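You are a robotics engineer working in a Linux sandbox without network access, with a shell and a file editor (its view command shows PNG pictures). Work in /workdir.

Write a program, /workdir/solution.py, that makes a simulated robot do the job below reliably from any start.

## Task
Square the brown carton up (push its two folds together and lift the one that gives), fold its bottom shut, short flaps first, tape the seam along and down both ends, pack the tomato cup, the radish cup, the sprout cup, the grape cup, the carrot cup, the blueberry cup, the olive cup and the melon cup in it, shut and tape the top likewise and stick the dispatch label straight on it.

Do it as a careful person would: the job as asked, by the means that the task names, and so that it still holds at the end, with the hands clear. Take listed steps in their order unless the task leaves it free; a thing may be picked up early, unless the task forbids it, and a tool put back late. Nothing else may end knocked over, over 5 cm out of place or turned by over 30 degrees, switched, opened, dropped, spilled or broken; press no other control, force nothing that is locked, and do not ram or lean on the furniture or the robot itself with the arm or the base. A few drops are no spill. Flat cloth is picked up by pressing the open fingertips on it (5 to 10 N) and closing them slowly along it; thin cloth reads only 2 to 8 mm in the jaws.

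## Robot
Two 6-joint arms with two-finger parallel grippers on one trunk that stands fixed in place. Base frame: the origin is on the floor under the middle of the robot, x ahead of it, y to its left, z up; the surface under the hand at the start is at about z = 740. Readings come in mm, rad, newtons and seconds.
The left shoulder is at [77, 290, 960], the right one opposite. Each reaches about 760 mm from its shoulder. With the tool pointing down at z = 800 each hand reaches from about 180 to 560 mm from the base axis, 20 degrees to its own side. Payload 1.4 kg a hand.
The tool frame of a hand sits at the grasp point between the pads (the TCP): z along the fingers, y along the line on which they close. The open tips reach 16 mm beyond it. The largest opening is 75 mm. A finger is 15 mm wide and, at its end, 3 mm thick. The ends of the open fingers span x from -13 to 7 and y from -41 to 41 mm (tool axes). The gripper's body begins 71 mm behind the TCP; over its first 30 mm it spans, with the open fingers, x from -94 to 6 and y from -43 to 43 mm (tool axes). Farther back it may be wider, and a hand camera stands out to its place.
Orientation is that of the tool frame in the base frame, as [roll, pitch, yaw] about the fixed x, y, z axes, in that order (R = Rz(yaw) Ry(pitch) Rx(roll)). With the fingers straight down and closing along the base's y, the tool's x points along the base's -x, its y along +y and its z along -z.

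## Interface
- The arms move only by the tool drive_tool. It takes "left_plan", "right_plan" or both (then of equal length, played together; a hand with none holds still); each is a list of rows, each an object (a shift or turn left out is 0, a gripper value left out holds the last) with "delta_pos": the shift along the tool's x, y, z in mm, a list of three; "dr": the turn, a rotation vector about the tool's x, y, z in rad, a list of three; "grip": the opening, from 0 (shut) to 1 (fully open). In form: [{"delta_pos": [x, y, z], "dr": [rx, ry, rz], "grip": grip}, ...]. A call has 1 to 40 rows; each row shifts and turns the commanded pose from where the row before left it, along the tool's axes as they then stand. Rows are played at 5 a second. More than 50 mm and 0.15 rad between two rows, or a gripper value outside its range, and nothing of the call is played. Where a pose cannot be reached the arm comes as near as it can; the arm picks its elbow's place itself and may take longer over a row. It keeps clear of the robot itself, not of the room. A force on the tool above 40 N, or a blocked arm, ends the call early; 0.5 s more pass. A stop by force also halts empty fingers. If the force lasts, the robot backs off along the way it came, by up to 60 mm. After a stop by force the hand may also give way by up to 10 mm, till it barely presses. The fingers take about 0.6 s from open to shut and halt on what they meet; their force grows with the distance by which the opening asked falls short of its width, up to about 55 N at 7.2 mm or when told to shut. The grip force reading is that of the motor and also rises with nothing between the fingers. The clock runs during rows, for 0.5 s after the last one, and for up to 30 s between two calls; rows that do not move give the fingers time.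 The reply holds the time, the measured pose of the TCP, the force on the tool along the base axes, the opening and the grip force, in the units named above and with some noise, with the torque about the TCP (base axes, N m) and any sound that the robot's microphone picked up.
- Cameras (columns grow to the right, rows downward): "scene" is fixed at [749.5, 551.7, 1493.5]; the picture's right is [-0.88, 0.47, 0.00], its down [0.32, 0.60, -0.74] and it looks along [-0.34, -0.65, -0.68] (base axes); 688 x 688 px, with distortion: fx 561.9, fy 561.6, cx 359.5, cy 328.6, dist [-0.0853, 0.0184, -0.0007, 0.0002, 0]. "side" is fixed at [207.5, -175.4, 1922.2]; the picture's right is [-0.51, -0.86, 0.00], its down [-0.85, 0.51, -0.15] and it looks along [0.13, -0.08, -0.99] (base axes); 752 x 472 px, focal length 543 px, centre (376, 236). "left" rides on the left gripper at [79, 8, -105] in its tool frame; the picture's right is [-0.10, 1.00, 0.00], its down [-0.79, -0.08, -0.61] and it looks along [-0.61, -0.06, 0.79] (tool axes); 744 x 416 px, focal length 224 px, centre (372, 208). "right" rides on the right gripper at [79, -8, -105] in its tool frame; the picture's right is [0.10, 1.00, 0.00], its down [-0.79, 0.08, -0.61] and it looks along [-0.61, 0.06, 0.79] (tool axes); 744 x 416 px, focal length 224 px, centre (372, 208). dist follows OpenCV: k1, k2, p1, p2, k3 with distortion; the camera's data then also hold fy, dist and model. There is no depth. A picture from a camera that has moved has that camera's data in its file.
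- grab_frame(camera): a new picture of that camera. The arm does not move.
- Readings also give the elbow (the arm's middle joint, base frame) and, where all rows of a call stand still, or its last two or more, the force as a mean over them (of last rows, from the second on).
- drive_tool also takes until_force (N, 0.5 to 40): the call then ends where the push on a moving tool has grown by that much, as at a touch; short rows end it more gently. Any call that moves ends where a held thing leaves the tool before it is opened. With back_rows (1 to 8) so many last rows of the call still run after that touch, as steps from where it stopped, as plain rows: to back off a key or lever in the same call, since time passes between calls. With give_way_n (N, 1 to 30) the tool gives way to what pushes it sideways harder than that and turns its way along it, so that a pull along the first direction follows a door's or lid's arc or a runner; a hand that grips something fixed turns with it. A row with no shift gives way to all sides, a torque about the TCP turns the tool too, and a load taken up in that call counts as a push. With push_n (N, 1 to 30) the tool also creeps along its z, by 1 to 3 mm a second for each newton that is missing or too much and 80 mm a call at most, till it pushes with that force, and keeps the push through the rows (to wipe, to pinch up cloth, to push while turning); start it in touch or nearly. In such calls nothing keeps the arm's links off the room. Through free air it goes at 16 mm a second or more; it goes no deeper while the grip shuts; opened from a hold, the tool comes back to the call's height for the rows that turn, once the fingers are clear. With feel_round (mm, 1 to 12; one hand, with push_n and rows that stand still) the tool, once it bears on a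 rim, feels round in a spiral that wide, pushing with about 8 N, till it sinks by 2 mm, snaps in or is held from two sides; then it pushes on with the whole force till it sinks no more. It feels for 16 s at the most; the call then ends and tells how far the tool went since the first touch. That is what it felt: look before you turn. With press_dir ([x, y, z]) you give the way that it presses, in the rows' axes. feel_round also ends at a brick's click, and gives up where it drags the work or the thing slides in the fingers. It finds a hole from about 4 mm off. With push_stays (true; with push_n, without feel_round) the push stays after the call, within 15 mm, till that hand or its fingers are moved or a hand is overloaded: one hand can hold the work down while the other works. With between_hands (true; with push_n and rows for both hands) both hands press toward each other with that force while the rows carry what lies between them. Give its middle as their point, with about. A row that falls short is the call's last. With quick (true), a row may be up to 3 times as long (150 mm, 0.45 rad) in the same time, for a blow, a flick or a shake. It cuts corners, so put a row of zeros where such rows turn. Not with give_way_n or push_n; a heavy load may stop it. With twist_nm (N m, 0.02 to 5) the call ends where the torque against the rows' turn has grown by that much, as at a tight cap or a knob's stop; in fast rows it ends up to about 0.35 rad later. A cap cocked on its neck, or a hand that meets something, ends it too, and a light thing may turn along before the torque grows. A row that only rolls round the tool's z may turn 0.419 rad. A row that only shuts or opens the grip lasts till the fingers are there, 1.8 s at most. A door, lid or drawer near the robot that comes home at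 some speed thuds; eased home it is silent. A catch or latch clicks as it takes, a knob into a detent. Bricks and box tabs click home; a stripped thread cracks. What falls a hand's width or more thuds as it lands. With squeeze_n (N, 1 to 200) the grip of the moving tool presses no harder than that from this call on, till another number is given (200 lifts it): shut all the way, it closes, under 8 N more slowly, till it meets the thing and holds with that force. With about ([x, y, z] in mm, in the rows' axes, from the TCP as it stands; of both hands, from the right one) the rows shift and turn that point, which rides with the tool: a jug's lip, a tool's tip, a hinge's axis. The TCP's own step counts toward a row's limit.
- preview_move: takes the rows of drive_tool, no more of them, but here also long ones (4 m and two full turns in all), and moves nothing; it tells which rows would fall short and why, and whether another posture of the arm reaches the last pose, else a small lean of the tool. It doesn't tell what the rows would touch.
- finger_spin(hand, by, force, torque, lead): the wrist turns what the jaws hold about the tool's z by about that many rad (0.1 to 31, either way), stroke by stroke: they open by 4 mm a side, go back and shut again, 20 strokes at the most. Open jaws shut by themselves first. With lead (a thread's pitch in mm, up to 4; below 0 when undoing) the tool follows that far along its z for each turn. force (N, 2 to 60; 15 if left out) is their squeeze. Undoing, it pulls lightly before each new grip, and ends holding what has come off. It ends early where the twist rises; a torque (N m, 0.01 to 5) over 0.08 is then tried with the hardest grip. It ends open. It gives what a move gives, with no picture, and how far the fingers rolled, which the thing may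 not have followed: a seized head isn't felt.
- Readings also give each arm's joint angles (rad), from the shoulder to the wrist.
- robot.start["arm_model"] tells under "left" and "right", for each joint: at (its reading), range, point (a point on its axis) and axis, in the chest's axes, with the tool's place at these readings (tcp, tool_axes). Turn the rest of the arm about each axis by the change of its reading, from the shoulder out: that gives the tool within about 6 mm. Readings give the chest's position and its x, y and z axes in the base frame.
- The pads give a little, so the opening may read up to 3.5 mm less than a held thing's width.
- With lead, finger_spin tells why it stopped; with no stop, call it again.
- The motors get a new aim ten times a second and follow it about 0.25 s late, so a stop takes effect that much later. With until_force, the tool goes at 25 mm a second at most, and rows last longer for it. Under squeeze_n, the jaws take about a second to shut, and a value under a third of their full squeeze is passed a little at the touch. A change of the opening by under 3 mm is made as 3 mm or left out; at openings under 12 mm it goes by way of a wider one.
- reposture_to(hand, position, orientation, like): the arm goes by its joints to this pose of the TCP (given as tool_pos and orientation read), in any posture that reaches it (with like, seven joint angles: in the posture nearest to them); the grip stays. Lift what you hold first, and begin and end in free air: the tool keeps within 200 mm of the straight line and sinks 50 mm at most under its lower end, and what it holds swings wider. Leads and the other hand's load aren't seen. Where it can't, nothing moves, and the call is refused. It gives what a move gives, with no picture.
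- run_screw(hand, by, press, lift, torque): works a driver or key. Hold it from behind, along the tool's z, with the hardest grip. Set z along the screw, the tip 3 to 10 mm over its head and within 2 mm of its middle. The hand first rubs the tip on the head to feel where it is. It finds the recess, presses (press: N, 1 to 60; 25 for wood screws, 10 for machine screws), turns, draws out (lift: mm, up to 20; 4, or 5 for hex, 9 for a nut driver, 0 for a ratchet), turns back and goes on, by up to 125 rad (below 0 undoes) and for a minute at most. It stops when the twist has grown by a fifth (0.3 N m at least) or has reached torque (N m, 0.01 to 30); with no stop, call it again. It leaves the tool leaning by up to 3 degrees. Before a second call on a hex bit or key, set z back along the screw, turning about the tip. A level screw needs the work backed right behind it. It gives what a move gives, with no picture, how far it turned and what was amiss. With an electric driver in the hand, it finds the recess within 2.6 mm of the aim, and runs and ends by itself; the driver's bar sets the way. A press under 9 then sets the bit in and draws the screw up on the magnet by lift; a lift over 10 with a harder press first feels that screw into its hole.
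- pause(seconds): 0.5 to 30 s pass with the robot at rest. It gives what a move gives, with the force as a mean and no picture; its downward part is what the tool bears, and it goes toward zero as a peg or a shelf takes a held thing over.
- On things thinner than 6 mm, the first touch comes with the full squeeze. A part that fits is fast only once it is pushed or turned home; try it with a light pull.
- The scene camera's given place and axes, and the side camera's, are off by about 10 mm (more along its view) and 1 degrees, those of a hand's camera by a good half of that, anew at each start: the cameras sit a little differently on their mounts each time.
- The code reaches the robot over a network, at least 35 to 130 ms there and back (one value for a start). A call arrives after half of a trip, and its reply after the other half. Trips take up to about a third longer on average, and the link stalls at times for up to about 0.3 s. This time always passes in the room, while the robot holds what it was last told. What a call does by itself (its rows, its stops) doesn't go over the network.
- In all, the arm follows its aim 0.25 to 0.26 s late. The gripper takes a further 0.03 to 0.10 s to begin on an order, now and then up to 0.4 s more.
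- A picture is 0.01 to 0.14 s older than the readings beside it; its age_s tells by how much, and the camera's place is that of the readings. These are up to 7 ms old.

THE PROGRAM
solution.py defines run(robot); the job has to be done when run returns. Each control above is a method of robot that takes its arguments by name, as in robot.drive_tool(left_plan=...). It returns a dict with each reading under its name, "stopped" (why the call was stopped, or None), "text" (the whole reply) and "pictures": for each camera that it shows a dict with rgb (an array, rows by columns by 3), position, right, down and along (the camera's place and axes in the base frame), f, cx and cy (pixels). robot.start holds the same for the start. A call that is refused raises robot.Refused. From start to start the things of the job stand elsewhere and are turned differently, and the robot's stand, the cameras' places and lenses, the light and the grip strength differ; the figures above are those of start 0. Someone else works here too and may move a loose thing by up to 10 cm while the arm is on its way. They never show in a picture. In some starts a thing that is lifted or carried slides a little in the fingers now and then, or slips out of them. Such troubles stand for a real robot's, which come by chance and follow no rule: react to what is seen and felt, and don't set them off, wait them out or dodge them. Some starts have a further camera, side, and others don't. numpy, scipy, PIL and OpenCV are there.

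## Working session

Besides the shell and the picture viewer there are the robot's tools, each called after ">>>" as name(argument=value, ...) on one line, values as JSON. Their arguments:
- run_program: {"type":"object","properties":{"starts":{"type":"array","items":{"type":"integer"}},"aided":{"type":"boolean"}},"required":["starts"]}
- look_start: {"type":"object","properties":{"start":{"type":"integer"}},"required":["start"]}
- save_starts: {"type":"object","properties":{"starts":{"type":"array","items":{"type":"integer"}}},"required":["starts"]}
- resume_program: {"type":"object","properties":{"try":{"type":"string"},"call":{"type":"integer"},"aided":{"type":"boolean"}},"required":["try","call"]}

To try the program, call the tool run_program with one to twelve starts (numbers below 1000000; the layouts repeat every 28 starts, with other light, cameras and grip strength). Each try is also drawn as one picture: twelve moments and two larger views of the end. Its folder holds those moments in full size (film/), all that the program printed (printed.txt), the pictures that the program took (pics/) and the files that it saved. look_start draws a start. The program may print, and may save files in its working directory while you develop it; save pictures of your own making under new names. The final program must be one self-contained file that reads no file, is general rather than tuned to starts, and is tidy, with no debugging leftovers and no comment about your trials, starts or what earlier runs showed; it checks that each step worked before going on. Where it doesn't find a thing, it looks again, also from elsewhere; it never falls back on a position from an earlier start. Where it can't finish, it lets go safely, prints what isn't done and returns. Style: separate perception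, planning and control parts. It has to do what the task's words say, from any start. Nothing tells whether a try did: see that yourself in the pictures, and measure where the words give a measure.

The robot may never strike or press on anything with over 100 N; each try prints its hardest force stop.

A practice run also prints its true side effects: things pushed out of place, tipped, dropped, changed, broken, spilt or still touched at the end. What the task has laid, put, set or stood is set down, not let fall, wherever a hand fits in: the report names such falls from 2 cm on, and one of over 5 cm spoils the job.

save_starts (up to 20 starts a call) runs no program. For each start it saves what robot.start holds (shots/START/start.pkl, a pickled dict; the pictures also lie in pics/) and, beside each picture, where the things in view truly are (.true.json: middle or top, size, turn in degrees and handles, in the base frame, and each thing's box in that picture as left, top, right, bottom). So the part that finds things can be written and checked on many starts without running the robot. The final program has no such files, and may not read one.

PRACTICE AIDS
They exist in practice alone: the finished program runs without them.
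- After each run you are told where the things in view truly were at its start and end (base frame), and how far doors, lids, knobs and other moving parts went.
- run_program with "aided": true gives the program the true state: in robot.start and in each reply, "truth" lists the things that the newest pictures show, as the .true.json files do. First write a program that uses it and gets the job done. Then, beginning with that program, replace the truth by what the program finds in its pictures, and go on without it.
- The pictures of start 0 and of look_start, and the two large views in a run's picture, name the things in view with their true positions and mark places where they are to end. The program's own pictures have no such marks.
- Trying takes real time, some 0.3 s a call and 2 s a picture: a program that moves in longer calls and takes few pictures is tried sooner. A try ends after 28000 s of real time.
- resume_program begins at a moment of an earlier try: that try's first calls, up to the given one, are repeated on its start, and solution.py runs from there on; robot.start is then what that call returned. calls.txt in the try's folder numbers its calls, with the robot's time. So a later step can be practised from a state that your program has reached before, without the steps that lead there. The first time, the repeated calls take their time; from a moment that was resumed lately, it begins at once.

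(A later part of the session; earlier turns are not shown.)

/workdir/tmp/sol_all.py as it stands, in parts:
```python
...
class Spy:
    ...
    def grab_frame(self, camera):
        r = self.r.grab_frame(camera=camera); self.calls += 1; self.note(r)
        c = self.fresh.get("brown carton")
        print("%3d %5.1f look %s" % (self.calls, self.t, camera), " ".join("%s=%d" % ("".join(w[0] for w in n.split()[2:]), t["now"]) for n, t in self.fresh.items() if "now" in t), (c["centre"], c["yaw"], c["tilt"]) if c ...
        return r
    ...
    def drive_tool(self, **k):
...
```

```bash
cd /workdir && cat src/72_handling.py src/76_taping.py
```

```text
# =============================================== control: cups and the tape gun

class Handling:
    """Takes, carries and sets down the cups and the tape gun."""

    def __init__(self, arms, eyes):
        self.arms, self.eyes, self.world = arms, eyes, arms.world
        self.gun_grip = self.lean = None

    def hand_for(self, name):
        hand = min(HANDS, key=lambda hand: norm(flat(self.world.cups[name] - self.arms.kin[hand].base)) - 70 * SIDE[hand])
        self.arms.park(OTHER[hand])
        return hand

    def find(self, hand, name):
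        """Where a cup stands. One that has fallen over is stood up first, if need be after its neighbours have made room."""
        for _ in range(7):
            foot = self.eyes.cup(hand, name)
            if foot is not None:
                return foot
            self.eyes.fallen_cup(hand, name)
            if not any(self.right_cup(hand, cup) if cup in self.world.fallen else self.give_room(cup, name)
                       for cup in [name, *self.eyes.neighbours(hand, name)]):
                break
        raise Trouble("there is no way to stand the %s cup up" % name)

    def give_room(self, name, other):
        """Moves a standing cup away from another. False if it cannot be, or need not."""
        balls = np.append(self.world.cups[other] + Z * 30, 110)[None]
        return name in cups_among(self.world, balls) and self.shift_cup(name, self.world.cups[name], balls)

    def hover(self, hand, grip):
        self.arms.travel(hand, over(grip, 70), grip=FULL_OPENING)
        self.arms.move(hand, over(grip, 38))
        self.arms.settle(hand, over(grip, 38))

    def lift_cup(self, hand, name, C, grip, lean):
        """From where the hand hovers. False if the fingers have not met the lid."""
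        arms = self.arms
        arms.move(hand, shifted(arms.aim[hand], grip[:3, 3] - over(grip, 38)[:3, 3]), step=15)
        arms.grip(hand, 0, 2, squeeze_n=12)
        if not 44 < arms.opening(hand) < 58:
            arms.grip(hand, FULL_OPENING, 2)
            arms.move(hand, over(grip, 70))
            return False
        self.world.taken(name)
        self.lean, arms.load[hand] = lean, cup_load(name, inv(C) @ grip)
        arms.move(hand, *plan_lift(self.world, arms.kin[hand], arms.room(hand), arms.tool_balls(hand), grip), step=20)
        return True

    def take_cup(self, hand, name, head, lean):
        """False if the cup is no longer where it was seen, or has not come with the hand."""
        foot = self.world.cups[name]
        grip = cup_grip(foot, head, lean)
        self.hover(hand, grip)
        if not self.eyes.still_there(hand, name):
            self.arms.move(hand, over(grip, 70))
            if self.eyes.cup(hand, name) is None or norm(self.world.cups[name] - foot) > 5:
                return False
            self.hover(hand, grip)
        return self.lift_cup(hand, name, pose(None, foot), grip, lean)

    def leave_cup(self, hand, name, C, grip):
        arms = self.arms
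        arms.travel(hand, over(grip, 80))
        arms.move(hand, over(grip, 15), shifted(grip, -Z), step=15)
        arms.let_go(hand, FULL_OPENING)
        self.world.left(name, C)
        arms.move(hand, over(grip, 70), step=20)

    def stand_cup(self, hand, name, foot, head):
        self.leave_cup(hand, name, pose(None, foot), cup_grip(foot, head, self.lean))

    def right_cup(self, hand, name):
        """Stands a lying cup up or, where the hand cannot do that, lays it so that it can. False if there is no way."""
        kin, room, C = self.arms.kin[hand], self.arms.room(hand).without(name), self.world.fallen[name]
        spots = free_spots(self.world, kin, room, handy_spot(kin), np.zeros((0, 4)))
        righting = best_move(kin, hand, room, righting_grips(kin, hand, room, C), spots)
        value, *plan = righting if righting[0] < 1.1 else plan_lying_move(kin, hand, room, C, spots)
        if value > 1.3:
            return False
        grip = side_grip(C, plan[0])
        self.hover(hand, grip)
        if self.lift_cup(hand, name, C, grip, plan[0]):
            if righting[0] < 1.1:
                self.stand_cup(hand, name, *plan[2:])
            else:
                self.leave_cup(hand, name, plan[1], side_grip(plan[1], plan[0]))
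        return True

    def shift_cup(self, name, near, keep_out):
        """Stands a cup on a free spot of the table, close to `near` and clear of the given balls. False if there is no way."""
        arms, world, hand = self.arms, self.world, self.hand_for(name)
        for _ in range(4):
            foot = self.find(hand, name)
            room = arms.room(hand).without(name)
            value, *plan = plan_cup_move(arms.kin[hand], hand, room, foot,
                                         free_spots(world, arms.kin[hand], room, near, keep_out))
            if value > 1.3:
                break
            lean, head, spot, last = plan
            if self.take_cup(hand, name, head, lean):
                self.stand_cup(hand, name, spot, last)
                return True
        return False

    def reach_into_carton(self, hand, poses, **options):
        """Finds out on the first of the poses how far the hand is off, and makes up for it on the others."""
        arms = self.arms
        arms.move(hand, poses[0], step=15)
        arms.settle(hand, poses[0], np.zeros(3), within=1.0)
        bias = arms.aim[hand][:3, 3] - poses[0][:3, 3]
        arms.move(hand, *[shifted(T, bias) for T in poses[1:]], **options)

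    def leave_in_carton(self, hand, name, spot, way):
        arms, world = self.arms, self.world
        arms.let_go(hand, RELEASE)
        world.cups[name] = flat(apply(way[3], vec(-6, 0, 2))) + on_floor(world.carton, spot) * Z
        arms.move(hand, shifted(arms.aim[hand], Z * 38), step=15)
        arms.move(hand, way[1], step=15, grip=0)

    def lower_into_carton(self, hand, name, slot, way):
        self.arms.travel(hand, way[0])
        self.reach_into_carton(hand, [*way[1:3], shifted(way[3], -Z * 2)], step=10)
        self.world.packed.append(name)
        self.leave_in_carton(hand, name, slot[0], way)
        if len(slot) > 1:
            if nudging_hand(slot[1]) != hand:
                self.arms.move(hand, way[0])
            self.nudge(name, slot[1])

    def reseat(self, name, spot):
        """Lifts a cup that has tilted over the edge of a short flap, and stands it at its spot."""
        arms, world, hand = self.arms, self.world, "left"
        _, way = plan_packing(arms.kin[hand], hand, arms.room(hand).without(name), world.carton,
                              vec(*spot), packing_lean(hand, spot))
        astray = flat(world.cups[name] - apply(way[3], vec(-6, 0, 2)))
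        arms.travel(hand, shifted(way[0], astray), grip=RELEASE + 5)
        self.reach_into_carton(hand, [shifted(T, astray) for T in way[1:]], step=10)
        arms.grip(hand, 0, 2, squeeze_n=12)
        arms.move(hand, *[shifted(arms.aim[hand], Z * up - astray * share)
                          for up, share in ((14, 0), (14, 0.8), (0, 0.8))], step=6)
        self.leave_in_carton(hand, name, spot, way)

    def nudge(self, name, spot):
        """Slides a cup that stands in the carton to a spot by the wall."""
        arms, world, hand = self.arms, self.world, nudging_hand(spot)
        goal = on_floor(world.carton, spot)
        poses = plan_nudge(arms.kin[hand], hand, Room(world.groups()).without(name), world.cups[name], goal)
        if gap(arms.aim[hand], poses[0])[0] > 110:
            arms.park(OTHER[hand])
            arms.travel(hand, shifted(poses[0], Z * 110), grip=0)
        self.reach_into_carton(hand, poses, step=7)
        world.cups[name] = goal
        arms.move(hand, shifted(arms.aim[hand], Z * 40))

    def pack(self, name, slot):
        """Stands a cup in a slot of the carton, if need be by way of a handier spot on the table."""
        arms, world, relays = self.arms, self.world, 0
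        for _ in range(7):
            hand = self.hand_for(name)
            foot = self.find(hand, name)
            kin, room = arms.kin[hand], arms.room(hand).without(name)
            value, lean, head, way = plan_cup_into(kin, hand, room, world.carton, foot, vec(*slot[0]))
            if relays < 2 and grip_options(kin, hand, room, foot, lean)[0] > 0.8:
                if self.shift_cup(name, handy_spot(kin) - X * 40 * relays, np.zeros((0, 4))):
                    relays += 1
                elif not any(self.give_room(cup, name) for cup in self.eyes.neighbours(hand, name)):
                    relays = 2
            elif value < 1.5 and self.take_cup(hand, name, head, lean):
                return self.lower_into_carton(hand, name, slot, way)
        raise Trouble("there is no way to pack the %s cup" % name)

    def clear(self, balls):
        """Stands fallen cups up, and moves those that stand among the balls out of the way."""
        for name in list(self.world.fallen):
            self.find(self.hand_for(name), name)
        for name in cups_among(self.world, balls):
            self.shift_cup(name, self.world.cups[name], balls)

    def put_aside(self, hand, gun_rest):
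        """Sets down the cup or the gun that a hand holds."""
        arms, load = self.arms, self.arms.load[hand]
        if load.name == "tape gun":
            arms.move(hand, shifted(arms.read(hand), Z * 40), step=10)
            self.leave_gun(gun_rest, self.gun_grip)
        elif load.name in LID_COLOURS:
            room = arms.room(hand)
            spots = free_spots(self.world, arms.kin[hand], room, arms.read(hand)[:3, 3], np.zeros((0, 4)))
            _, head, k = min((*grip_options(arms.kin[hand], hand, room, spot, self.lean), k) for k, spot in enumerate(spots))
            self.stand_cup(hand, load.name, spots[k], head)

    def lift_gun(self, grip, sure):
        """False if the gun is no longer seen where it was, or the fingers have not met its handle."""
        arms, hand = self.arms, "right"
        T = within_wrist(arms.kin[hand], self.world.gun @ grip)
        arms.travel(hand, shifted(T, Z * 110), grip=52)
        arms.move(hand, shifted(T, Z * 45))
        arms.settle(hand, shifted(T, Z * 45))
        seen = find_gun([arms.look(hand)], self.world.gun)
        if sure if seen is None else gap(seen, self.world.gun)[0] < 14:
            arms.move(hand, shifted(arms.aim[hand], -Z * 45), step=15)
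            arms.grip(hand, 0, 2, squeeze_n=200)
            if 17 < arms.opening(hand) < 34:
                self.world.taken("tape gun")
                self.gun_grip, arms.load[hand] = grip, gun_load(grip)
                self.eyes.hub = hub_mask(arms.look(hand))
            else:
                arms.let_go(hand, 52)
        arms.move(hand, shifted(T, Z * 90), step=15)
        return arms.load[hand] is not NO_LOAD

    def drag_gun(self, T, shift):
        arms, hand = self.arms, "right"
        arms.travel(hand, backed(T, 60), grip=52)
        arms.move(hand, T, step=15)
        arms.grip(hand, 0, 2, squeeze_n=10)
        arms.move(hand, shifted(T, shift), step=8)
        arms.let_go(hand, 52)
        self.world.gun = shifted(self.world.gun, shift)
        arms.move(hand, backed(shifted(T, shift), 60))

    def take_gun(self, *grips, goal=None):
        """Takes the gun by the handiest of the grips, with a view to where it is to go. Gives that grip."""
        for attempt in range(7):
            before = self.world.gun
            places = [G for G in (self.eyes.gun(), goal) if G is not None]
            kin, room = self.arms.kin["right"], self.arms.room("right").without("gun")
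            sure = attempt and gap(before, places[0])[0] < 8
            grip = handiest_grip(kin, room, grips, places)
            try:
                if places[0][2, 2] < 0.5:
                    _, grip, tipping = plan_gun_roll(kin, self.world, room, places[0])
                    if self.lift_gun(grip, sure):
                        self.leave_gun(tipping, grip)
                elif beyond_grasp(kin, room, places[0] @ grip):
                    self.drag_gun(*plan_gun_drag(kin, self.world, room, places[0]))
                elif self.lift_gun(grip, sure):
                    return grip
            except Slip as slip:
                print("Trouble:", slip)
        raise Trouble("the tape gun does not stay in the fingers")

    def leave_gun(self, G, grip):
        arms, hand, T = self.arms, "right", G @ grip
        arms.travel(hand, shifted(T, Z * 90), pace=0.6)
        arms.move(hand, shifted(T, Z * 15), T, step=15)
        arms.let_go(hand, 52)
        self.world.left("tape gun", G)
        arms.move(hand, backed(T, 70), shifted(backed(T, 70), Z * 40))


# ======================================================= control: taping

class Taping:
    """Lays a strip up the right wall and along the seam, while the left hand holds the carton."""

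    def __init__(self, arms, eyes):
        self.arms, self.eyes, self.world = arms, eyes, arms.world
        self.grip, self.bias = TAPING_GRIP, np.zeros(3)

    def aim(self, face, s, slope, force=0.0, off=0.0):
        touch = tape_touch(self.world.carton, self.grip, face, s, slope, off)
        return shifted(touch.pressing(self.arms.kin["right"], force), self.bias)

    def miss(self, face, s, slope, force=0.0, off=0.0):
        """What the roller lacks of a station."""
        roller = apply(self.arms.read("right") @ inv(self.grip), ROLLER)
        return tape_touch(self.world.carton, self.grip, face, s, slope, off).place - roller

    def roll(self, *stations, step=5.0):
        """Takes the roller through the stations, and steers it back to the seam."""
        self.arms.move("right", *[self.aim(*station) for station in stations], step=step, swing=0.06)
        across = self.world.carton.T[:3, 1]
        self.bias += across * np.clip(0.6 * self.miss(*stations[-1]) @ across, -6, 6)

    def start_strip(self):
        self.bias = np.zeros(3)
        depth, slope = (70, 115) if self.world.carton.T[2, 3] > TABLE + 100 else (65, 107)
        self.arms.travel("right", self.aim("right", depth - 8, slope, 0, 30), pace=0.6)
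        self.roll(("right", depth, slope, 0, 12), ("right", depth, slope, 0, 4), step=8)
        if self.eyes.gun_has_slid():
            self.roll(("right", depth - 30, slope, 0, 50), step=10)
            raise Slip("the tape gun has slid in the fingers")
        self.roll(("right", depth, slope, 6), step=8)
        self.roll(("right", 35, 111, 6))
        heard = self.arms.heard
        self.roll(("right", 3, 115, 6))
        if "rip" not in heard + self.arms.heard:
            self.roll(("right", 0, 115, 0, 50), step=10)
            raise Trouble("the tape does not come off its roll")
        self.roll(("right", -2, 115), step=6)
        self.roll(("right edge", 30, 115, 0, 6), ("top", 135, 115, 0, 8))
        self.roll(("top", 115, 115, 0, 6), ("top", 115, 115, 1))
        self.roll(("top", 113, 115, 8))
        self.roll(("top", 90, 105, 8))
        self.roll(("top", 60, 85, 9))

    def lay_strip(self, whole):
        """Up the right wall and onto the top, or along the whole of it. The left hand gives way as the gun comes."""
        arms, stations = self.arms, ((0, 70), (-50, 62), (-85, 57), (-112, 55)) if whole else ((45, 80),)
        self.start_strip()
        lifted = shifted(arms.read("left"), Z * 15)
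        arms.move("left", lifted, shifted(lifted, Z * 35 - self.world.carton.T[:3, 0] * 150), step=12)
        arms.park("left")
        for station in stations:
            self.roll(("top", *station, 9), step=6)
        self.cut(*stations[-1])

    def cut(self, x, slope):
        """Lifts the gun till the tape parts."""
        for off in (8, 55, 95, 120):
            self.roll(("top", x, slope + (92 - slope) * min(1, off / 95), 0, off), step=10)
            if "snap" in self.arms.heard and off > 50:
                break
```

```bash
cd /workdir && cat src/80_job.py src/90_run.py
```

```text
# ================================================================= the job

class Job:
    """The steps, each with its check."""

    def __init__(self, robot):
        self.world = World()
        self.arms = Arms(robot, self.world)
        self.eyes = Eyes(self.arms)
        self.handling, self.folding = Handling(self.arms, self.eyes), Folding(self.arms, self.eyes)
        self.taping, self.labelling = Taping(self.arms, self.eyes), Labelling(self.arms, self.eyes)
        self.site = self.gun_home = self.gun_rest = None

    def steps(self):
        return [("find the things", self.survey), ("lay the tape gun ready", self.ready_gun),
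                ("square the carton up", self.square_up), ("stand it up", self.stand_up),
                ("shut and tape its bottom", self.seal_bottom), ("turn it over", self.turn_over),
                ("pack the cups", self.pack), ("shut and tape its top", self.seal_top),
                ("put the tape gun back", self.gun_back), ("stick the label on", self.label)]

    def free_hands(self):
        """Sets down what the hands hold, and takes them off the work."""
        arms = self.arms
        for hand in 2 * HANDS:
            if arms.load[hand].name in (None, "carton", "label"):
                with contextlib.suppress(Trouble):
                    arms.withdraw(hand)
        for hand in 3 * HANDS:
            with contextlib.suppress(Trouble):
                self.handling.put_aside(hand, self.gun_rest)
        if any(load.name for load in arms.load.values()):
            raise Trouble("there is no place to set down what the hands hold")

    def insist(self, action, done, failure, tries=3.0):
        """Does an action till a check finds it done. A slip counts as less than a failed try."""
        while tries > 0:
            tries -= 1
            try:
                action()
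            except Trouble as trouble:
                print("Trouble:", trouble)
                tries += 0.7 * isinstance(trouble, Slip)
                self.free_hands()
            if done():
                return
        raise Trouble(failure)

    def survey(self):
        self.eyes.survey()
        self.site = plan_site(self.world)
        if max(norm(flat(self.site[:3, 3] - self.arms.kin[hand].base)) for hand in HANDS) > 580:
            raise Trouble("no part of the table is in reach of both hands")

    def make_room(self):
        world = self.world
        shapes, hands = work_space(self.arms.kin, world.carton, self.site)
        balls = np.vstack([hands, filling(shapes), gun_space(self.gun_rest)])
        self.insist(lambda: self.handling.clear(balls), lambda: not world.fallen and not cups_among(world, balls),
                    "the cups cannot be moved out of the way")

    def gun_lies_at(self, G):
        far, angle = gap(self.world.gun, G)
        return far < 15 and angle < 0.14

    def move_gun(self, G):
        def there():
            self.eyes.gun()
            return self.gun_lies_at(G)

        def move():
            self.handling.leave_gun(G, self.handling.take_gun(CARRY_GRIP, TAPING_GRIP, *SLANTED_GRIPS, goal=G))

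        self.insist(move, there, "the tape gun does not get to its place")

    def ready_gun(self):
        self.gun_home = self.eyes.gun()
        self.gun_rest = plan_gun_rest(self.arms.kin["right"], self.world,
                                      work_space(self.arms.kin, self.world.carton, self.site)[0])
        self.make_room()
        self.move_gun(self.gun_rest)

    def square_up(self):
        eyes, world = self.eyes, self.world

        def skew():
            plan = Squaring(world.carton, self.site)
            return eyes.carton(*HANDS, or_else=[plan.carton(other) for other in (2, 45, 88)]).skew

        def handy():
            far, angle = gap(eyes.carton(*HANDS).T, handy_place(world.carton, self.site).T)
            return far < 18 and angle < 0.08

        def pop():
            self.make_room()
            if not handy():
                self.insist(lambda: self.folding.fetch(plan_fetch(self.arms.kin, world.carton, self.site)), handy,
                            "the flat carton does not slide")
            self.folding.pop(Squaring(world.carton, self.site))

        self.insist(pop, lambda: skew() > 20, "the carton does not open")
        self.insist(lambda: self.folding.bend_past_square(Squaring(world.carton, self.site)), lambda: skew() > 78,
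                    "the carton does not stay square")

    def tip_carton(self, action, *after):
        """Has an action turn the carton onto another of its sides: as in any of the given ways."""
        def tipped():
            self.eyes.carton(*HANDS, or_else=[before, after[0]])
            if max(after[0].lower.values()) > 80:
                self.eyes.side_by_tape(before, *after)
            return any(self.world.carton.bottom_way() @ carton.bottom_way() > 0.9 for carton in after)

        before = self.world.carton
        self.insist(action, tipped, "the carton does not turn as it should", tries=4)

    def stand_carton(self, goal):
        if self.world.carton.T[2, 2] < 0.9:
            self.tip_carton(lambda: self.folding.stand_up(goal), self.world.carton.but(goal).set_down())
        self.shove(self.folding.slide, goal, 40, 12)

    def stand_up(self):
        self.stand_carton(shifted(self.site, -X * 10) @ pose(turn(Z, -5)))

    def turn_over(self):
        def lay_down():
            self.shove(self.folding.steer, self.site, 25, 8)
            self.folding.lay_down(goal, next(forces))

        goal, forces = self.site @ pose(turn(X, -90), Y * 40), itertools.cycle((6, 8, 5))
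        self.tip_carton(lay_down, *(self.world.carton.but(T).set_down().turned_over() for T in (goal, goal @ pose(turn(X, -90)))))
        self.stand_carton(packing_site(self.site))

    def bent(self, hands, least, **failed):
        """Whether the upper flaps are bent by the least angles asked. They are as believed, or else near `failed`."""
        flaps = self.eyes.carton(*hands, or_else=[self.world.carton.but(**failed)]).upper
        return all(flaps[side] > angle for side, angle in least.items())

    def tape(self, site, whole):
        def lay():
            self.shove(self.folding.steer, site, 22, 7)
            if not self.gun_lies_at(self.gun_rest):
                self.move_gun(self.gun_rest)
            self.arms.park("right")
            if min(self.world.carton.upper.values()) > 80:
                self.folding.hold_again()
            else:
                self.folding.shut_long_flaps()
            if not self.bent(["right"], dict(near=80, far=80), far=55):
                raise Trouble("the long flaps are not shut")
            self.handling.take_gun(TAPING_GRIP)
            self.taping.lay_strip(whole)
            self.handling.leave_gun(self.gun_rest, TAPING_GRIP)

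        self.insist(lay, lambda: self.bent(HANDS, dict(near=80, far=80), near=55, far=55) and self.eyes.taped(),
                    "the tape is not along the seam and down the end")

    def shove(self, move, goal, far, angle):
        """Has the standing carton moved over the table, unless it is near enough to the goal."""
        def there():
            on_the_way = [before.but(blend(before.T, goal, s)).set_down() for s in (0, 0.25, 0.5, 0.75)]
            return lies_near(self.eyes.carton(*HANDS, or_else=on_the_way).T, goal, far, angle)

        before = self.world.carton
        if not lies_near(before.T, goal, far, angle):
            self.insist(lambda: move(goal), there, "the carton does not move over the table", tries=4)

    def seal(self, site):
        """Folds the long flaps over the short ones, and tapes the seam from both ends: only the right end can be
        taped with the carton held, so the carton is turned round in between."""
        self.tape(site, True)
        self.world.carton = self.world.carton.turned_round()
        self.shove(self.folding.steer, site @ pose(turn(Z, 64)), 30, 15)
        self.shove(self.folding.steer, site, 18, 5)
        self.tape(site, False)

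    def crease_short_flaps(self, angle, least):
        def crease():
            if next(tries) and min(self.world.carton.upper[side] for side in HANDS) < 15:
                self.folding.spread_long_flaps()
                self.eyes.carton(*HANDS)
            self.folding.crease_short_flaps(angle)

        tries, half = itertools.count(), dict.fromkeys(HANDS, least / 2)
        self.insist(crease, lambda: self.bent(HANDS, dict.fromkeys(HANDS, least), **half), "the short flaps do not stay bent")

    def seal_bottom(self):
        self.crease_short_flaps(148, 82)
        self.seal(self.site)

    def pack(self):
        world = self.world

        def in_place(name, spot):
            self.arms.park("right")
            return norm(flat(self.eyes.packed_cup(name) - on_floor(world.carton, spot))) < 18

        for hand in HANDS:
            self.arms.park(hand)
        self.eyes.inside(0)
        for name, slot in zip(LID_COLOURS, SLOTS):
            self.insist(lambda: self.handling.pack(name, slot), lambda: name in world.packed, "the %s cup is not packed" % name)
            if not in_place(name, slot[-1]):
                mend = self.handling.nudge if len(slot) > 1 else self.handling.reseat
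                self.insist(lambda: mend(name, slot[-1]), lambda: in_place(name, slot[-1]),
                            "the %s cup is not at its spot" % name)

    def seal_top(self):
        goal = shifted(self.site, X * 20) @ pose(turn(Z, 2))

        def lock():
            self.shove(self.folding.steer, goal, 25, 8)
            self.folding.lock_short_flaps()
            self.folding.crease_far_flap()

        for name in self.world.packed:
            self.world.taken(name)
        self.shove(self.folding.slide, goal, 20, 6)
        self.crease_short_flaps(100, 50)
        self.insist(lock, lambda: self.bent(HANDS, dict(left=78, right=78, far=35), left=65, right=65, far=15),
                    "the short flaps do not stay under the far one")
        self.seal(goal)

    def label(self):
        arms, world = self.arms, self.world

        def stick():
            spot = label_spot(world.carton)
            arms.park("left")
            L = self.eyes.label()
            slant, first, last = plan_label(arms.kin["right"], arms.room("right"), L, spot)
            self.labelling.take(L, slant, first)
            self.labelling.lay(spot, slant, last)
            self.labelling.rub_down()

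        def straight():
            self.eyes.carton("left")
            L = self.eyes.stuck_label()
            return L is not None and gap(L, label_spot(world.carton))[1] < math.radians(8)

        self.insist(stick, straight, "the label is not straight on the carton")
        arms.park("left")

    def gun_back(self):
        self.move_gun(self.gun_home)


def run(robot):
    job = Job(robot)
    steps = job.steps()
    try:
        while steps:
            steps[0][1]()
            steps.pop(0)
    except Exception as trouble:
        print("Stopped: %s. Not done: %s." % (trouble, ", ".join(name for name, _ in steps)))
            job.free_hands()
    for hand in HANDS:
            job.arms.park(hand)
```

View /workdir/runs/148_start379/film.png

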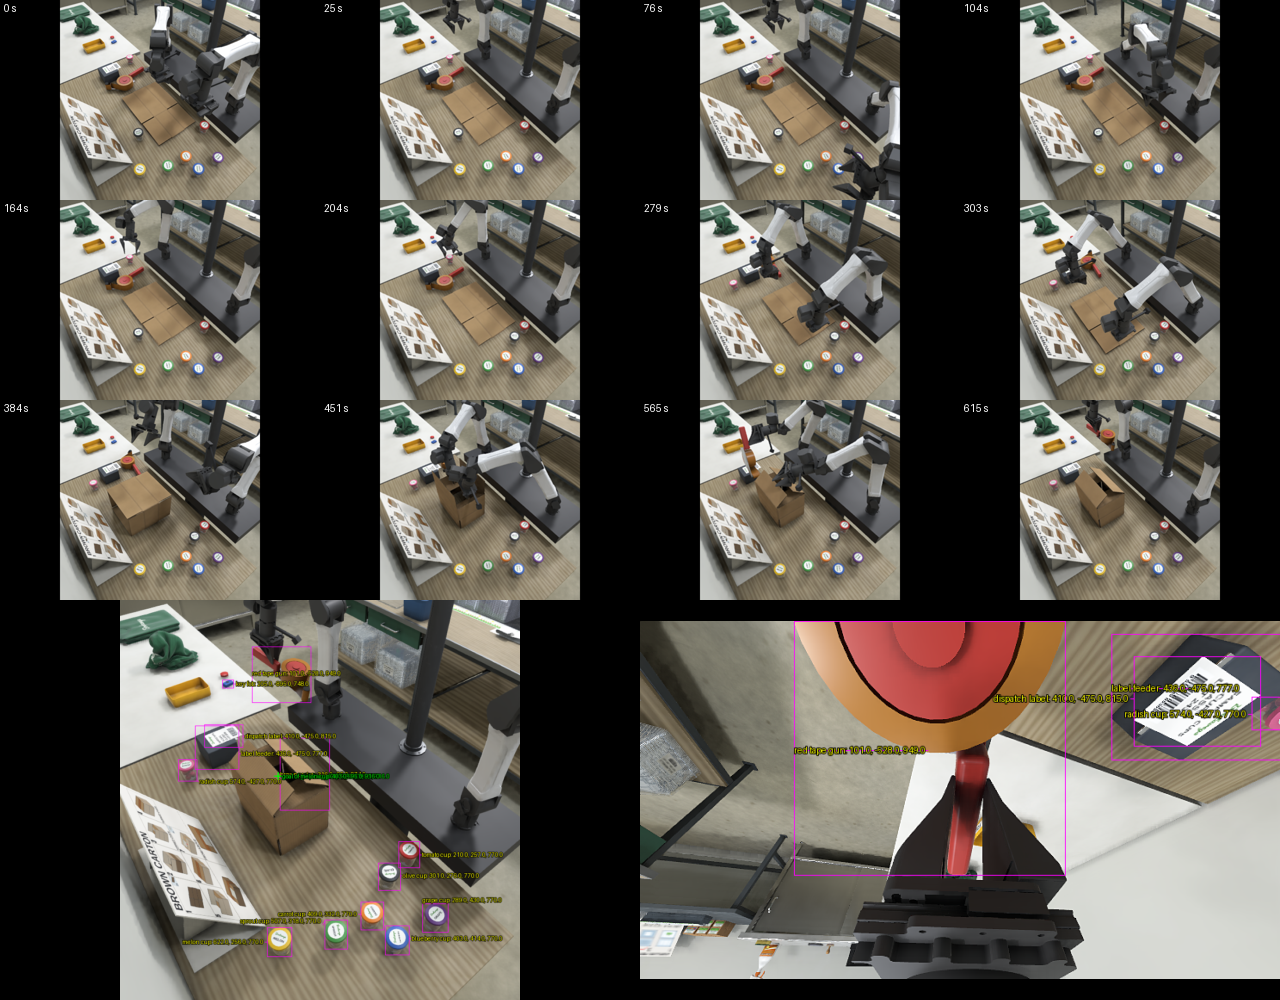

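```bash
cd /workdir && cat src/60_arms.py; ls runs/148_start379/pics | tail -12; ls runs/148_start379/film
```

```text
# ================================================================= control

def between(start, poses, step, swing):
    """Evenly spaced poses from the start through the given ones."""
    out = []
    for goal in poses:
        far, angle = gap(start, goal)
        count = max(1, math.ceil(far / step - 1e-6), math.ceil(angle / swing - 1e-6))
        out += [blend(start, goal, (k + 1) / count) for k in range(count)]
        start = goal
    return out


class Arms:
    """Both arms and the cameras. All poses that go in and out are true ones, in the base frame."""

    def __init__(self, robot, world):
        self.robot, self.world, self.state = robot, world, robot.start
        self.nominal = {hand: Kinematics(robot.start, hand) for hand in HANDS}
        self.calibration = Calibration(self.nominal)
        self.command = {hand: self.reading(hand) for hand in HANDS}
        self.aim, self.heard, self.adrift = {}, "", set()
        self.load = dict.fromkeys(HANDS, NO_LOAD)
        self.recalibrated()

    @property
    def kin(self):
        return self.calibration.kin

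    def recalibrated(self):
        self.aim = {hand: self.true_pose(hand, self.command[hand]) for hand in HANDS}

    def reading(self, hand):
        R = Rotation.from_euler("xyz", self.state[hand + "_orientation"]).as_matrix()
        return pose(R, self.state[hand + "_tool_pos"])

    def motor_angles(self, hand, reading):
        q, rough = self.nominal[hand].inverse(reading), np.array(self.state[hand + "_joint angles"])[Kinematics.USED]
        return rough if q is None or norm(q - rough) > 2.5 else q

    def load_on(self, hand, q):
        """The torques that the held thing's weight puts on the joints."""
        kin, load = self.nominal[hand], self.load[hand]
        return kin.torques(q, -Z * load.weight, apply(kin.forward(q), load.centre)) if load.weight else np.zeros(6)

    def sag(self, hand, q):
        return self.kin[hand].flex * (self.nominal[hand].weight_on(q) + self.load_on(hand, q))

    def bent_joints(self, hand, reading):
        q = self.motor_angles(hand, reading)
        return q + self.sag(hand, q)

    def true_pose(self, hand, reading):
        return self.kin[hand].forward(self.bent_joints(hand, reading))

    def to_command(self, hand, T):
        q = self.kin[hand].inverse(T)
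        if q is None:
            return self.command[hand] @ inv(self.aim[hand]) @ T
        return self.nominal[hand].forward(q - self.sag(hand, q) - self.load_on(hand, q) / Kinematics.STIFFNESS)

    def joints(self, hand):
        return self.bent_joints(hand, self.reading(hand))

    def read(self, hand):
        return self.true_pose(hand, self.reading(hand))

    def force(self, hand):
        return np.array(self.state[hand + "_ft_force"], float)

    def opening(self, hand):
        return float(self.state[hand + "_opening"])

    def tool_balls(self, hand, opening=None):
        return np.vstack([hand_balls(hand, self.opening(hand) if opening is None else opening), self.load[hand].balls])

    def balls(self, hand):
        return arm_balls(self.kin[hand], self.joints(hand), self.tool_balls(hand))

    def room(self, hand):
        """All that this hand has to keep clear of, with the other arm where it is now."""
        return Room(self.world.groups(), self.balls(OTHER[hand]))

    def look(self, camera):
        """A new picture, or None where the robot lacks that camera."""
        if camera not in self.robot.start["pictures"]:
            return None
        reply = self.robot.grab_frame(camera=camera)
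        self.state = {**self.state, **reply}
        view = View(camera, reply["pictures"][camera])
        if camera in HANDS:
            view.joints = self.motor_angles(camera, self.reading(camera))
            view.torques = self.nominal[camera].weight_on(view.joints) + self.load_on(camera, view.joints)
            view.mount = inv(self.reading(camera)) @ view.given
        self.calibration.correct(view)
        balls = np.vstack([self.balls(hand) for hand in HANDS])
        view.robot = balls[np.linalg.norm(balls[:, :3] - view.eye, axis=1) > 50]
        return view

    def pause(self, seconds):
        self.state = {**self.state, **self.robot.pause(seconds=seconds)}

    def row_to(self, hand, T):
        command = self.to_command(hand, T)
        step = inv(self.command[hand]) @ command
        far, angle = gap(np.eye(4), step)
        step = blend(np.eye(4), step, min(1.0, 49 / max(far, 1), 0.148 / max(angle, 0.01)))
        self.aim[hand], self.command[hand] = T, self.command[hand] @ step
        return {"delta_pos": step[:3, 3].tolist(), "dr": rotvec_of(step[:3, :3]).tolist()}

    def drive(self, paths, grips, options):
        """One call of the robot. Gives the number of rows played, and why it ended early or None."""
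        plans, moving = {}, [hand for hand, path in paths.items() if gap(self.aim[hand], path[-1])[0] > 0.1]
        for hand, path in paths.items():
            plans[hand + "_plan"] = rows = [self.row_to(hand, T) for T in path]
            if grips.get(hand) is not None:
                rows[0]["grip"] = min(1.0, max(0.0, grips[hand] / FULL_OPENING))
        self.state = self.robot.drive_tool(**plans, **options)
        text, why, played = self.state["text"], self.state["stopped"], len(rows)
        self.heard += " ".join(line for line in text.split("\n") if line.startswith("heard"))
        if why:
            self.resync(*[hand for hand in HANDS if hand in paths or hand + " hand" in why])
            return int(np.clip(int(re.search(r"\d+|$", why).group() or played), 1, played)), why
        self.resync(*[hand for hand in moving if hand + " hand out of reach" in text])
        return played, "out of reach" if "out of reach" in text else None

    def play(self, paths, grips=None, **options):
        """Plays poses, one a row, for one hand or both. Gives None, or why the move ended early. The robot also stops
        where a finger merely loses touch; then the move goes on."""
        self.heard, aims, alarms = "", dict(self.aim), 0
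        while any(paths.values()):
            count = max(map(len, paths.values()))
            paths = {hand: path + path[-1:] * (count - len(path)) for hand, path in paths.items()}
            played, why = self.drive({hand: path[:40] for hand, path in paths.items()}, grips or {}, options)
            if why and "left the tool" not in why:
                return why
            if why:
                hand, alarms = "left" if "left hand" in why else "right", alarms + 1
                self.check_hold(hand, 1.0)
                paths = {h: path + path[-1:] * (2 if alarms < 6 else 0)
                         for h, path in {hand: [aims[hand]] * count, **paths}.items()}
            paths = {hand: path[played:] for hand, path in paths.items()}
        for hand in HANDS:
            self.check_hold(hand)
        return None

    def check_hold(self, hand, wait=0.0):
        load = self.load[hand]
        if load.width and wait:
            self.pause(wait)
        if self.opening(hand) < load.width - 0.01 and load.width:
            self.load[hand] = NO_LOAD
            self.world.dropped(load.name, self.read(hand) @ load.frame)
            raise Slip("the %s has slipped out of the %s hand" % (load.name, hand))

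    def resync(self, *hands):
        """After a stop, the robot's command is where its tool stands."""
        for hand in hands:
            self.command[hand], self.aim[hand] = self.reading(hand), self.read(hand)
            self.adrift.add(hand)

    def anchor(self, hand):
        """In free air, tells the robot outright where the hand is meant to be, as rows only tell it by how much to move."""
        command = self.command[hand]
        try:
            self.state = self.robot.reposture_to(hand=hand, position=command[:3, 3].tolist(),
                                                 like=self.state[hand + "_joint angles"],
                                                 orientation=Rotation.from_matrix(command[:3, :3]).as_euler("xyz").tolist())
            self.adrift.discard(hand)
        except self.robot.Refused:
            pass

    def follow(self, paths, grips, **options):
        """Like play, for moves that have to go through. A hand may fall short, but not run into something."""
        why = self.play(paths, grips, **options)
        if why and why != "out of reach":
            raise Trouble(why.split(";")[0])

    def move(self, hand, *poses, step=25.0, swing=0.11, grip=None, **options):
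        self.follow({hand: between(self.aim[hand], poses, step, swing)}, {hand: grip}, **options)

    def both(self, pairs, step=25.0, swing=0.11, grips=None, **options):
        """Moves both hands in step through pairs of poses (left, right)."""
        paths, last = {hand: [] for hand in HANDS}, [self.aim[hand] for hand in HANDS]
        for pair in pairs:
            count = max(len(between(a, [b], step, swing)) for a, b in zip(last, pair))
            for hand, a, b in zip(HANDS, last, pair):
                paths[hand] += [blend(a, b, (k + 1) / count) for k in range(count)]
            last = pair
        self.follow(paths, grips, **options)

    def grip(self, hand, opening, rows=1, **options):
        self.play({hand: [self.aim[hand]] * rows}, {hand: opening}, **options)

    def let_go(self, hand, opening):
        self.load[hand] = NO_LOAD
        self.move(hand, self.aim[hand])
        self.grip(hand, opening, 2)

    def withdraw(self, hand):
        """Takes an empty hand off whatever it touches: backward from what it has held, else the clearest way."""
        here, room = self.read(hand), self.room(hand)
        ways = [-here[:3, 2], unit(Z - here[:3, 2]), Z]
        if self.load[hand].name or 1.2 < self.opening(hand) < 6:
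            self.let_go(hand, self.opening(hand) + 15)
            ways = ways[:1]
        balls = self.balls(hand)
        if room.clearance(balls) < 25:
            way = max(ways, key=lambda way: sum(room.clearance(balls[:len(self.tool_balls(hand))] + np.append(way * far, 0))
                                                for far in (15, 40)))
            self.move(hand, here, shifted(here, way * 40), shifted(here, way * 55 + Z * 35), step=12)

    def park(self, hand):
        """Takes an arm to its own side, out of the way of the other and of the cameras."""
        head = 75 * SIDE[hand]
        place = down(flat(self.kin[hand].base) + heading(head) * 270 + Z * 985, head, 12)
        if gap(self.aim[hand], place)[0] > 20:
            self.travel(hand, place)

    def settle(self, hand, goal, point=TIP, within=1.5, tries=3):
        """Makes up for the arm's friction and sag, till a point of the free hand is where the goal has it."""
        for _ in range(tries):
            miss = apply(goal, point) - apply(self.read(hand), point)
            if norm(miss) < within or norm(miss) > 25:
                break
            self.move(hand, shifted(self.aim[hand], 0.85 * miss))

    def travel(self, hand, goal, grip=None, room=None, pace=1.0):
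        """Goes to a pose by a clear way; the fingers go to the given opening (mm) meanwhile."""
        kin = self.kin[hand]
        target = kin.inverse(goal)
        if kin.margin(target) < 0:
            raise Trouble("a pose is out of the %s arm's reach" % hand)
        if grip is not None and grip < self.opening(hand) - 10:
            self.grip(hand, grip)
        balls = self.tool_balls(hand, max(self.opening(hand), grip or 0))
        room = room or self.room(hand)
        if room.clearance(arm_balls(kin, target, balls)) < 0:
            raise Trouble("something is in the %s arm's way" % hand)
        for attempt in range(3):
            start = kin.inverse(self.aim[hand])
            start = self.joints(hand) if start is None else start
            way = PathPlanner(kin, room, balls, attempt).plan(start, target)
            if way is None:
                break
            rows, last, before = [], self.aim[hand], self.aim[hand]
            for a, b in zip(way, way[1:]):
                for s in np.linspace(0, 1, 2 + int(np.abs(b - a).max() / 0.012))[1:]:
                    T = kin.forward(a + (b - a) * s)
                    far, angle = gap(last, T)
                    if far > 36 * pace or angle > 0.125:
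                        rows.append(before)
                        last = before
                    before = T
            rows = [self.aim[hand]] + between(self.aim[hand], rows + [goal], 44, 0.14)
            why = self.play({hand: rows[1:]}, {hand: grip})
            misses = [far + 200 * angle for far, angle in (gap(self.read(hand), T) for T in rows)]
            if why is None and misses[-1] < 35:
                astray = hand in self.adrift or gap(self.read(hand), goal)[0] > 9
                return self.anchor(hand) if astray else None
            self.resync(hand)
            at = int(np.argmin(misses))
            self.play({hand: between(self.aim[hand], rows[max(0, at - 4):max(1, at)][::-1], 25, 0.11)})
            room = room.plus(**{"hitch %d" % attempt: [drum(pose(None, rows[min(at + 1, len(rows) - 1)][:3, 3]), 5, 5)]})
        raise Trouble("no clear way for the %s arm" % hand)
292_scene.json
292_scene.png
293_side.json
293_side.png
295_right.json
295_right.png
299_right.json
299_right.png
302_right.json
302_right.png
306_right.json
306_right.png
00_0s.png
01_25s.png
02_76s.png
03_104s.png
04_164s.png
05_204s.png
06_279s.png
07_303s.png
08_384s.png
09_451s.png
10_565s.png
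11_615s.png
```

```bash
cd /workdir && python3 -c "
from PIL import Image
a=[Image.open('runs/148_start379/pics/%s_right.png'%n).convert('RGB').resize((558,312)) for n in ('302','306')]
f=Image.open('runs/148_start379/film/10_565s.png').convert('RGB'); print(f.size)
f=f.resize((624,624)) if f.size[0]==f.size[1] else f
m=Image.new('RGB',(558+624,624)); m.paste(a[0],(0,0)); m.paste(a[1],(0,312)); m.paste(f,(558,0)); m.save('tmp/m.png')"; bash tmp/show.sh hub_mask gun_load; grep -n "def gun_has_slid" -A10 src/70_eyes.py; grep -n "GRIP" src/52_grips.py src/35_things.py | head -20
```

```text
(640, 400)
# 35_things.py
def gun_load(grip):
    return Load("tape gun", 15, grip, GUN_BALLS, GUN_WEIGHT, GUN_CENTRE)
# 46_finding.py
def hub_mask(view):
    """The pixels of a hand's picture that show the hub of the gun in it."""
    _, labels, stats, _ = cv2.connectedComponentsWithStats((red_plastic(view) > 0.5).astype(np.uint8))
    return labels == np.argmax(stats[:, cv2.CC_STAT_AREA] * (np.arange(len(stats)) > 0))
164:    def gun_has_slid(self):
165-        """Whether the gun sits otherwise in the fingers than when they took it."""
166-        hub = hub_mask(self.arms.look("right"))
167-        return (hub & self.hub).sum() < 0.6 * (hub | self.hub).sum()
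168-
169-    def label(self):
170-        L = self.world.label
171-        for back, up in ((70, 200), (40, 300)):
172-            view = self.hand_view("right", corners(feeder_shapes(L)), L[:3, 3] - L[:3, 1] * back + Z * up)
173-            found = find_label([view], self.world.table, L)
174-            if found is not None:
src/52_grips.py:190:CARRY_GRIP = pose(axes_zy(-Z, Y), [15, 0, 0])
src/52_grips.py:191:TAPING_GRIP = pose(axes_zy(-Z, -Y), [40, 0, 0])
src/52_grips.py:192:SLANTED_GRIPS = [pose(turn(Y, -20) @ axes_zy(-Z, Y * side)) for side in (1, -1)]
src/52_grips.py:214:        values += [1 + world.overhang(apply(lying, GUN_BALLS[:, :3])) / 50, gun_strain(kin, room, lying @ CARRY_GRIP),
src/52_grips.py:238:        values += [min(gun_strain(kin, room, there @ grip) for grip in (CARRY_GRIP, TAPING_GRIP)),
src/52_grips.py:271:    balls = [placed(G, GUN_BALLS)] + [placed(G @ grip, hand_balls("right", 52)) for grip in (CARRY_GRIP, TAPING_GRIP)]
src/52_grips.py:285:        values = [gun_strain(kin, room, G @ grip) for grip in (CARRY_GRIP, TAPING_GRIP)]
```

View /workdir/tmp/m.png

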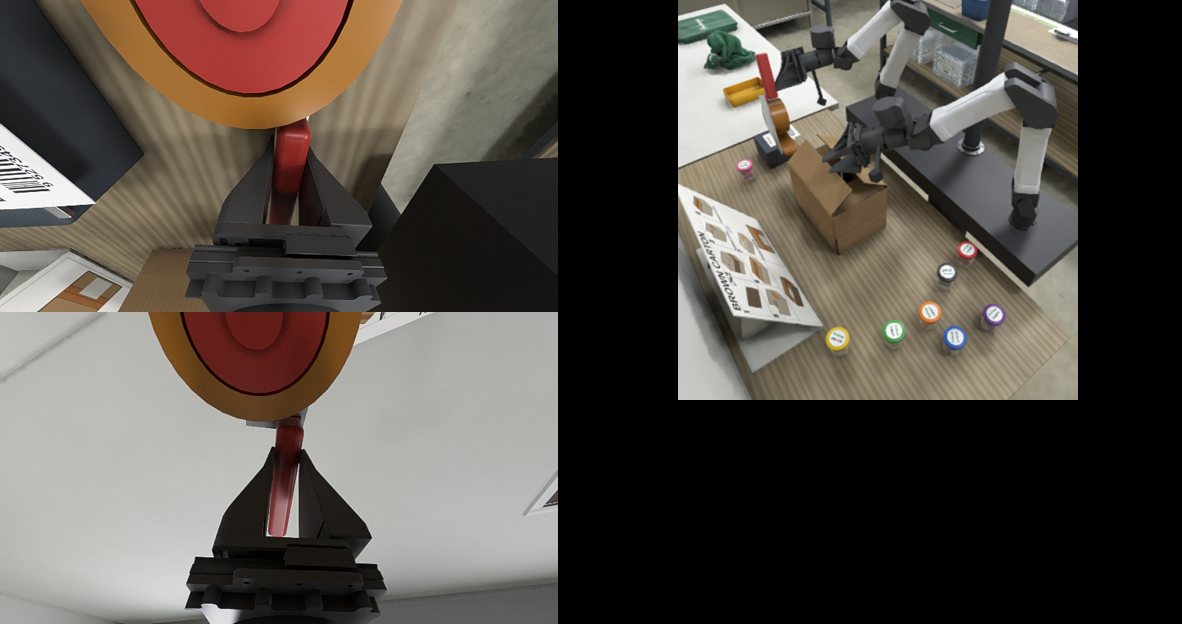

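```bash
cd /workdir && cat > solution.py <<'EOF'
import numpy as np
def run(robot):
    def tell(tag, r):
        t = robot.grab_frame(camera="scene").get("truth") or []
        g = [x for x in t if "gun" in x.get("name", "")]
        print(tag, r["right_tool_pos"], r["right_ft_force"], r["right_opening"], r.get("stopped"), str(g)[:150])
    tell("start", robot.start)
    print(robot.start["right_orientation"])
    z0 = robot.start["right_tool_pos"][2]
    r = robot.drive_tool(right_plan=[{"delta_pos": [0, 0, 5]}] * 18, until_force=25)
    tell("down", r)
    left = 90 - (z0 - r["right_tool_pos"][2])
    r = robot.drive_tool(right_plan=[{"delta_pos": [0, 0, left / 10], "grip": 0}] * 10, until_force=25, squeeze_n=10)
    tell("loose", r)
    robot.grab_frame(camera="right")
    r = robot.drive_tool(right_plan=[{"grip": 0.7}, {}])
    tell("open", r)
    r = robot.drive_tool(right_plan=[{"delta_pos": [0, 0, -25]}] * 3)
    tell("up", r)
EOF
```

```text
(no output)
```

>>> resume_program(try="148_start379", call=272, aided=true)

```text
start 379: the program ran to its end; ended at 581 s after 10 calls; force stops 0; side effects: none; picture: runs/152_start379/film.png
truly, at the start (base frame, mm): brown carton middle [335.0, 65.0, 742.0], turned -90.0 degrees; tomato cup middle [210.0, 257.0, 770.0], turned -166.0 degrees; brown carton inside top [293.0, 65.0, 828.0], turned -90.0 degrees; radish cup middle [232.0, -537.0, 770.0], turned 105.0 degrees; sprout cup middle [507.0, 318.0, 770.0], turned 67.0 degrees; grape cup middle [289.0, 430.0, 770.0], turned -174.0 degrees; carrot cup middle [409.0, 332.0, 770.0], turned -100.0 degrees; blueberry cup middle [403.0, 414.0, 770.0], turned -122.0 degrees; olive cup middle [525.0, 83.0, 770.0], turned -17.0 degrees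; melon cup middle [622.0, 256.0, 770.0], turned 123.0 degrees; dispatch label middle [410.0, -475.0, 815.0], turned -90.0 degrees; brown carton back bottom flap middle [244.0, -105.0, 752.0], turned to 0.0 degrees (shut 90.0, open 0.0); brown carton back wall middle [335.0, -105.0, 752.0], turned to 178.0 degrees (shut 90.0, open 0.0); brown carton front bottom flap middle [244.0, 65.0, 742.0], turned to 0.0 degrees (shut 90.0, open 0.0); brown carton left bottom flap middle [248.0, 105.0, 749.0], turned to 0.0 degrees (shut 90.0, open 0.0); brown carton left wall middle [335.0, 105.0, 749.0], turned to 2.0 degrees (shut 90.0, open 0.0)
truly, at the end (base frame, mm): brown carton middle [316.0, -95.0, 874.0], turned -90.0 degrees; tomato cup middle [210.0, 257.0, 770.0], turned -166.0 degrees; brown carton inside top [403.0, -95.0, 916.0], turned -90.0 degrees; radish cup middle [574.0, -427.0, 770.0], turned 161.0 degrees; sprout cup middle [507.0, 318.0, 770.0], turned 67.0 degrees; grape cup middle [289.0, 430.0, 770.0], turned -174.0 degrees; carrot cup middle [409.0, 332.0, 770.0], turned -100.0 degrees; blueberry cup middle [403.0, 414.0, 770.0], turned -122.0 degrees; olive cup middle [301.0, 276.0, 770.0], turned -28.0 degrees; melon cup middle [622.0, 256.0, 770.0], turned 123.0 degrees; dispatch label middle [410.0, -475.0, 815.0], turned -90.0 degrees; brown carton back bottom flap middle [455.0, -91.0, 948.0], turned to 53.3 degrees (shut 90.0, open 0.0); red tape gun middle [256.0, -482.0, 769.0], turned -100.0 degrees; brown carton left bottom flap middle [404.0, -10.0, 913.0], turned to 96.3 degrees (shut 90.0, open 0.0); brown carton front bottom flap middle [351.0, -95.0, 948.0], turned to 53.5 degrees (shut 90.0, open 0.0); brown carton left wall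 middle [403.0, 33.0, 874.0], turned to 91.3 degrees (shut 90.0, open 0.0)
truly, parts that move: brown carton back bottom flap turns from 90 (shut) to 0 (open) degrees: 0 at the start, -10.3 to 90.5 on the way, 53.3 at the end; brown carton back wall turns from 90 (shut) to 0 (open) degrees: 178 at the start, 45 to 178 on the way, 88.7 at the end; brown carton front bottom flap turns from 90 (shut) to 0 (open) degrees: 0 at the start, -2.1 to 90.7 on the way, 53.5 at the end; brown carton left bottom flap turns from 90 (shut) to 0 (open) degrees: 0 at the start, 0 to 158.4 on the way, 96.3 at the end; brown carton left wall turns from 90 (shut) to 0 (open) degrees: 2 at the start, 2 to 118.1 on the way, 91.3 at the end; brown carton left top flap turns from 90 (shut) to 0 (open) degrees: 0 at the start, 0 to 3.8 on the way, 1.1 at the end; brown carton front top flap turns from 90 (shut) to 0 (open) degrees: 0 at the start, 0 to 0 on the way, -0 at the end; brown carton back top flap turns from 90 (shut) to 0 (open) degrees: 0 at the start, 0 to 0 on the way, 0 at the end
start [248.2, -425.8, 858.4] [3.1, -1.6, -4.6] 21.8 None [{'name': 'red tape gun', 'centre': [258.0, -470.0, 824.0], 'size': [307.0, 125.0, 58.0], 'yaw': -100.0, 'tilt': 7, 'foot_top_z': [776.0, 873.0], 'han
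[3.133, 0.012, -1.777]
down [245.1, -434.6, 795.3] [0.9, 1.3, 2.3] 21.8 stopped in row 16 (right hand): the force on the tool changed by as much as was asked; the commanded pose now lies on the row's line, as far along as the tool got [{'name': 'red tape gun', 'centre': [256.0, -481.0, 769.0], 'size': [307.0, 125.0, 58.0], 'yaw': -100.0, 'tilt': 0, 'foot_top_z': [740.0, 798.0], 'han
loose [245.2, -436.5, 787.6] [2.2, 0.0, 1.4] 22.0 stopped in row 6 (right hand): the force on the tool changed by as much as was asked; the commanded pose now lies on the row's line, as far along as the tool got [{'name': 'red tape gun', 'centre': [256.0, -482.0, 769.0], 'size': [307.0, 125.0, 58.0], 'yaw': -100.0, 'tilt': 0, 'foot_top_z': [740.0, 798.0], 'han
open [245.2, -436.7, 787.7] [0.2, 0.1, 0.1] 53.0 None [{'name': 'red tape gun', 'centre': [256.0, -482.0, 769.0], 'size': [307.0, 125.0, 58.0], 'yaw': -100.0, 'tilt': 0, 'foot_top_z': [740.0, 798.0], 'han
up [246.8, -432.8, 861.3] [-0.4, -1.9, -2.4] 53.0 None [{'name': 'red tape gun', 'centre': [256.0, -482.0, 769.0], 'size': [307.0, 125.0, 58.0], 'yaw': -100.0, 'tilt': 0, 'foot_top_z': [740.0, 798.0], 'han
```

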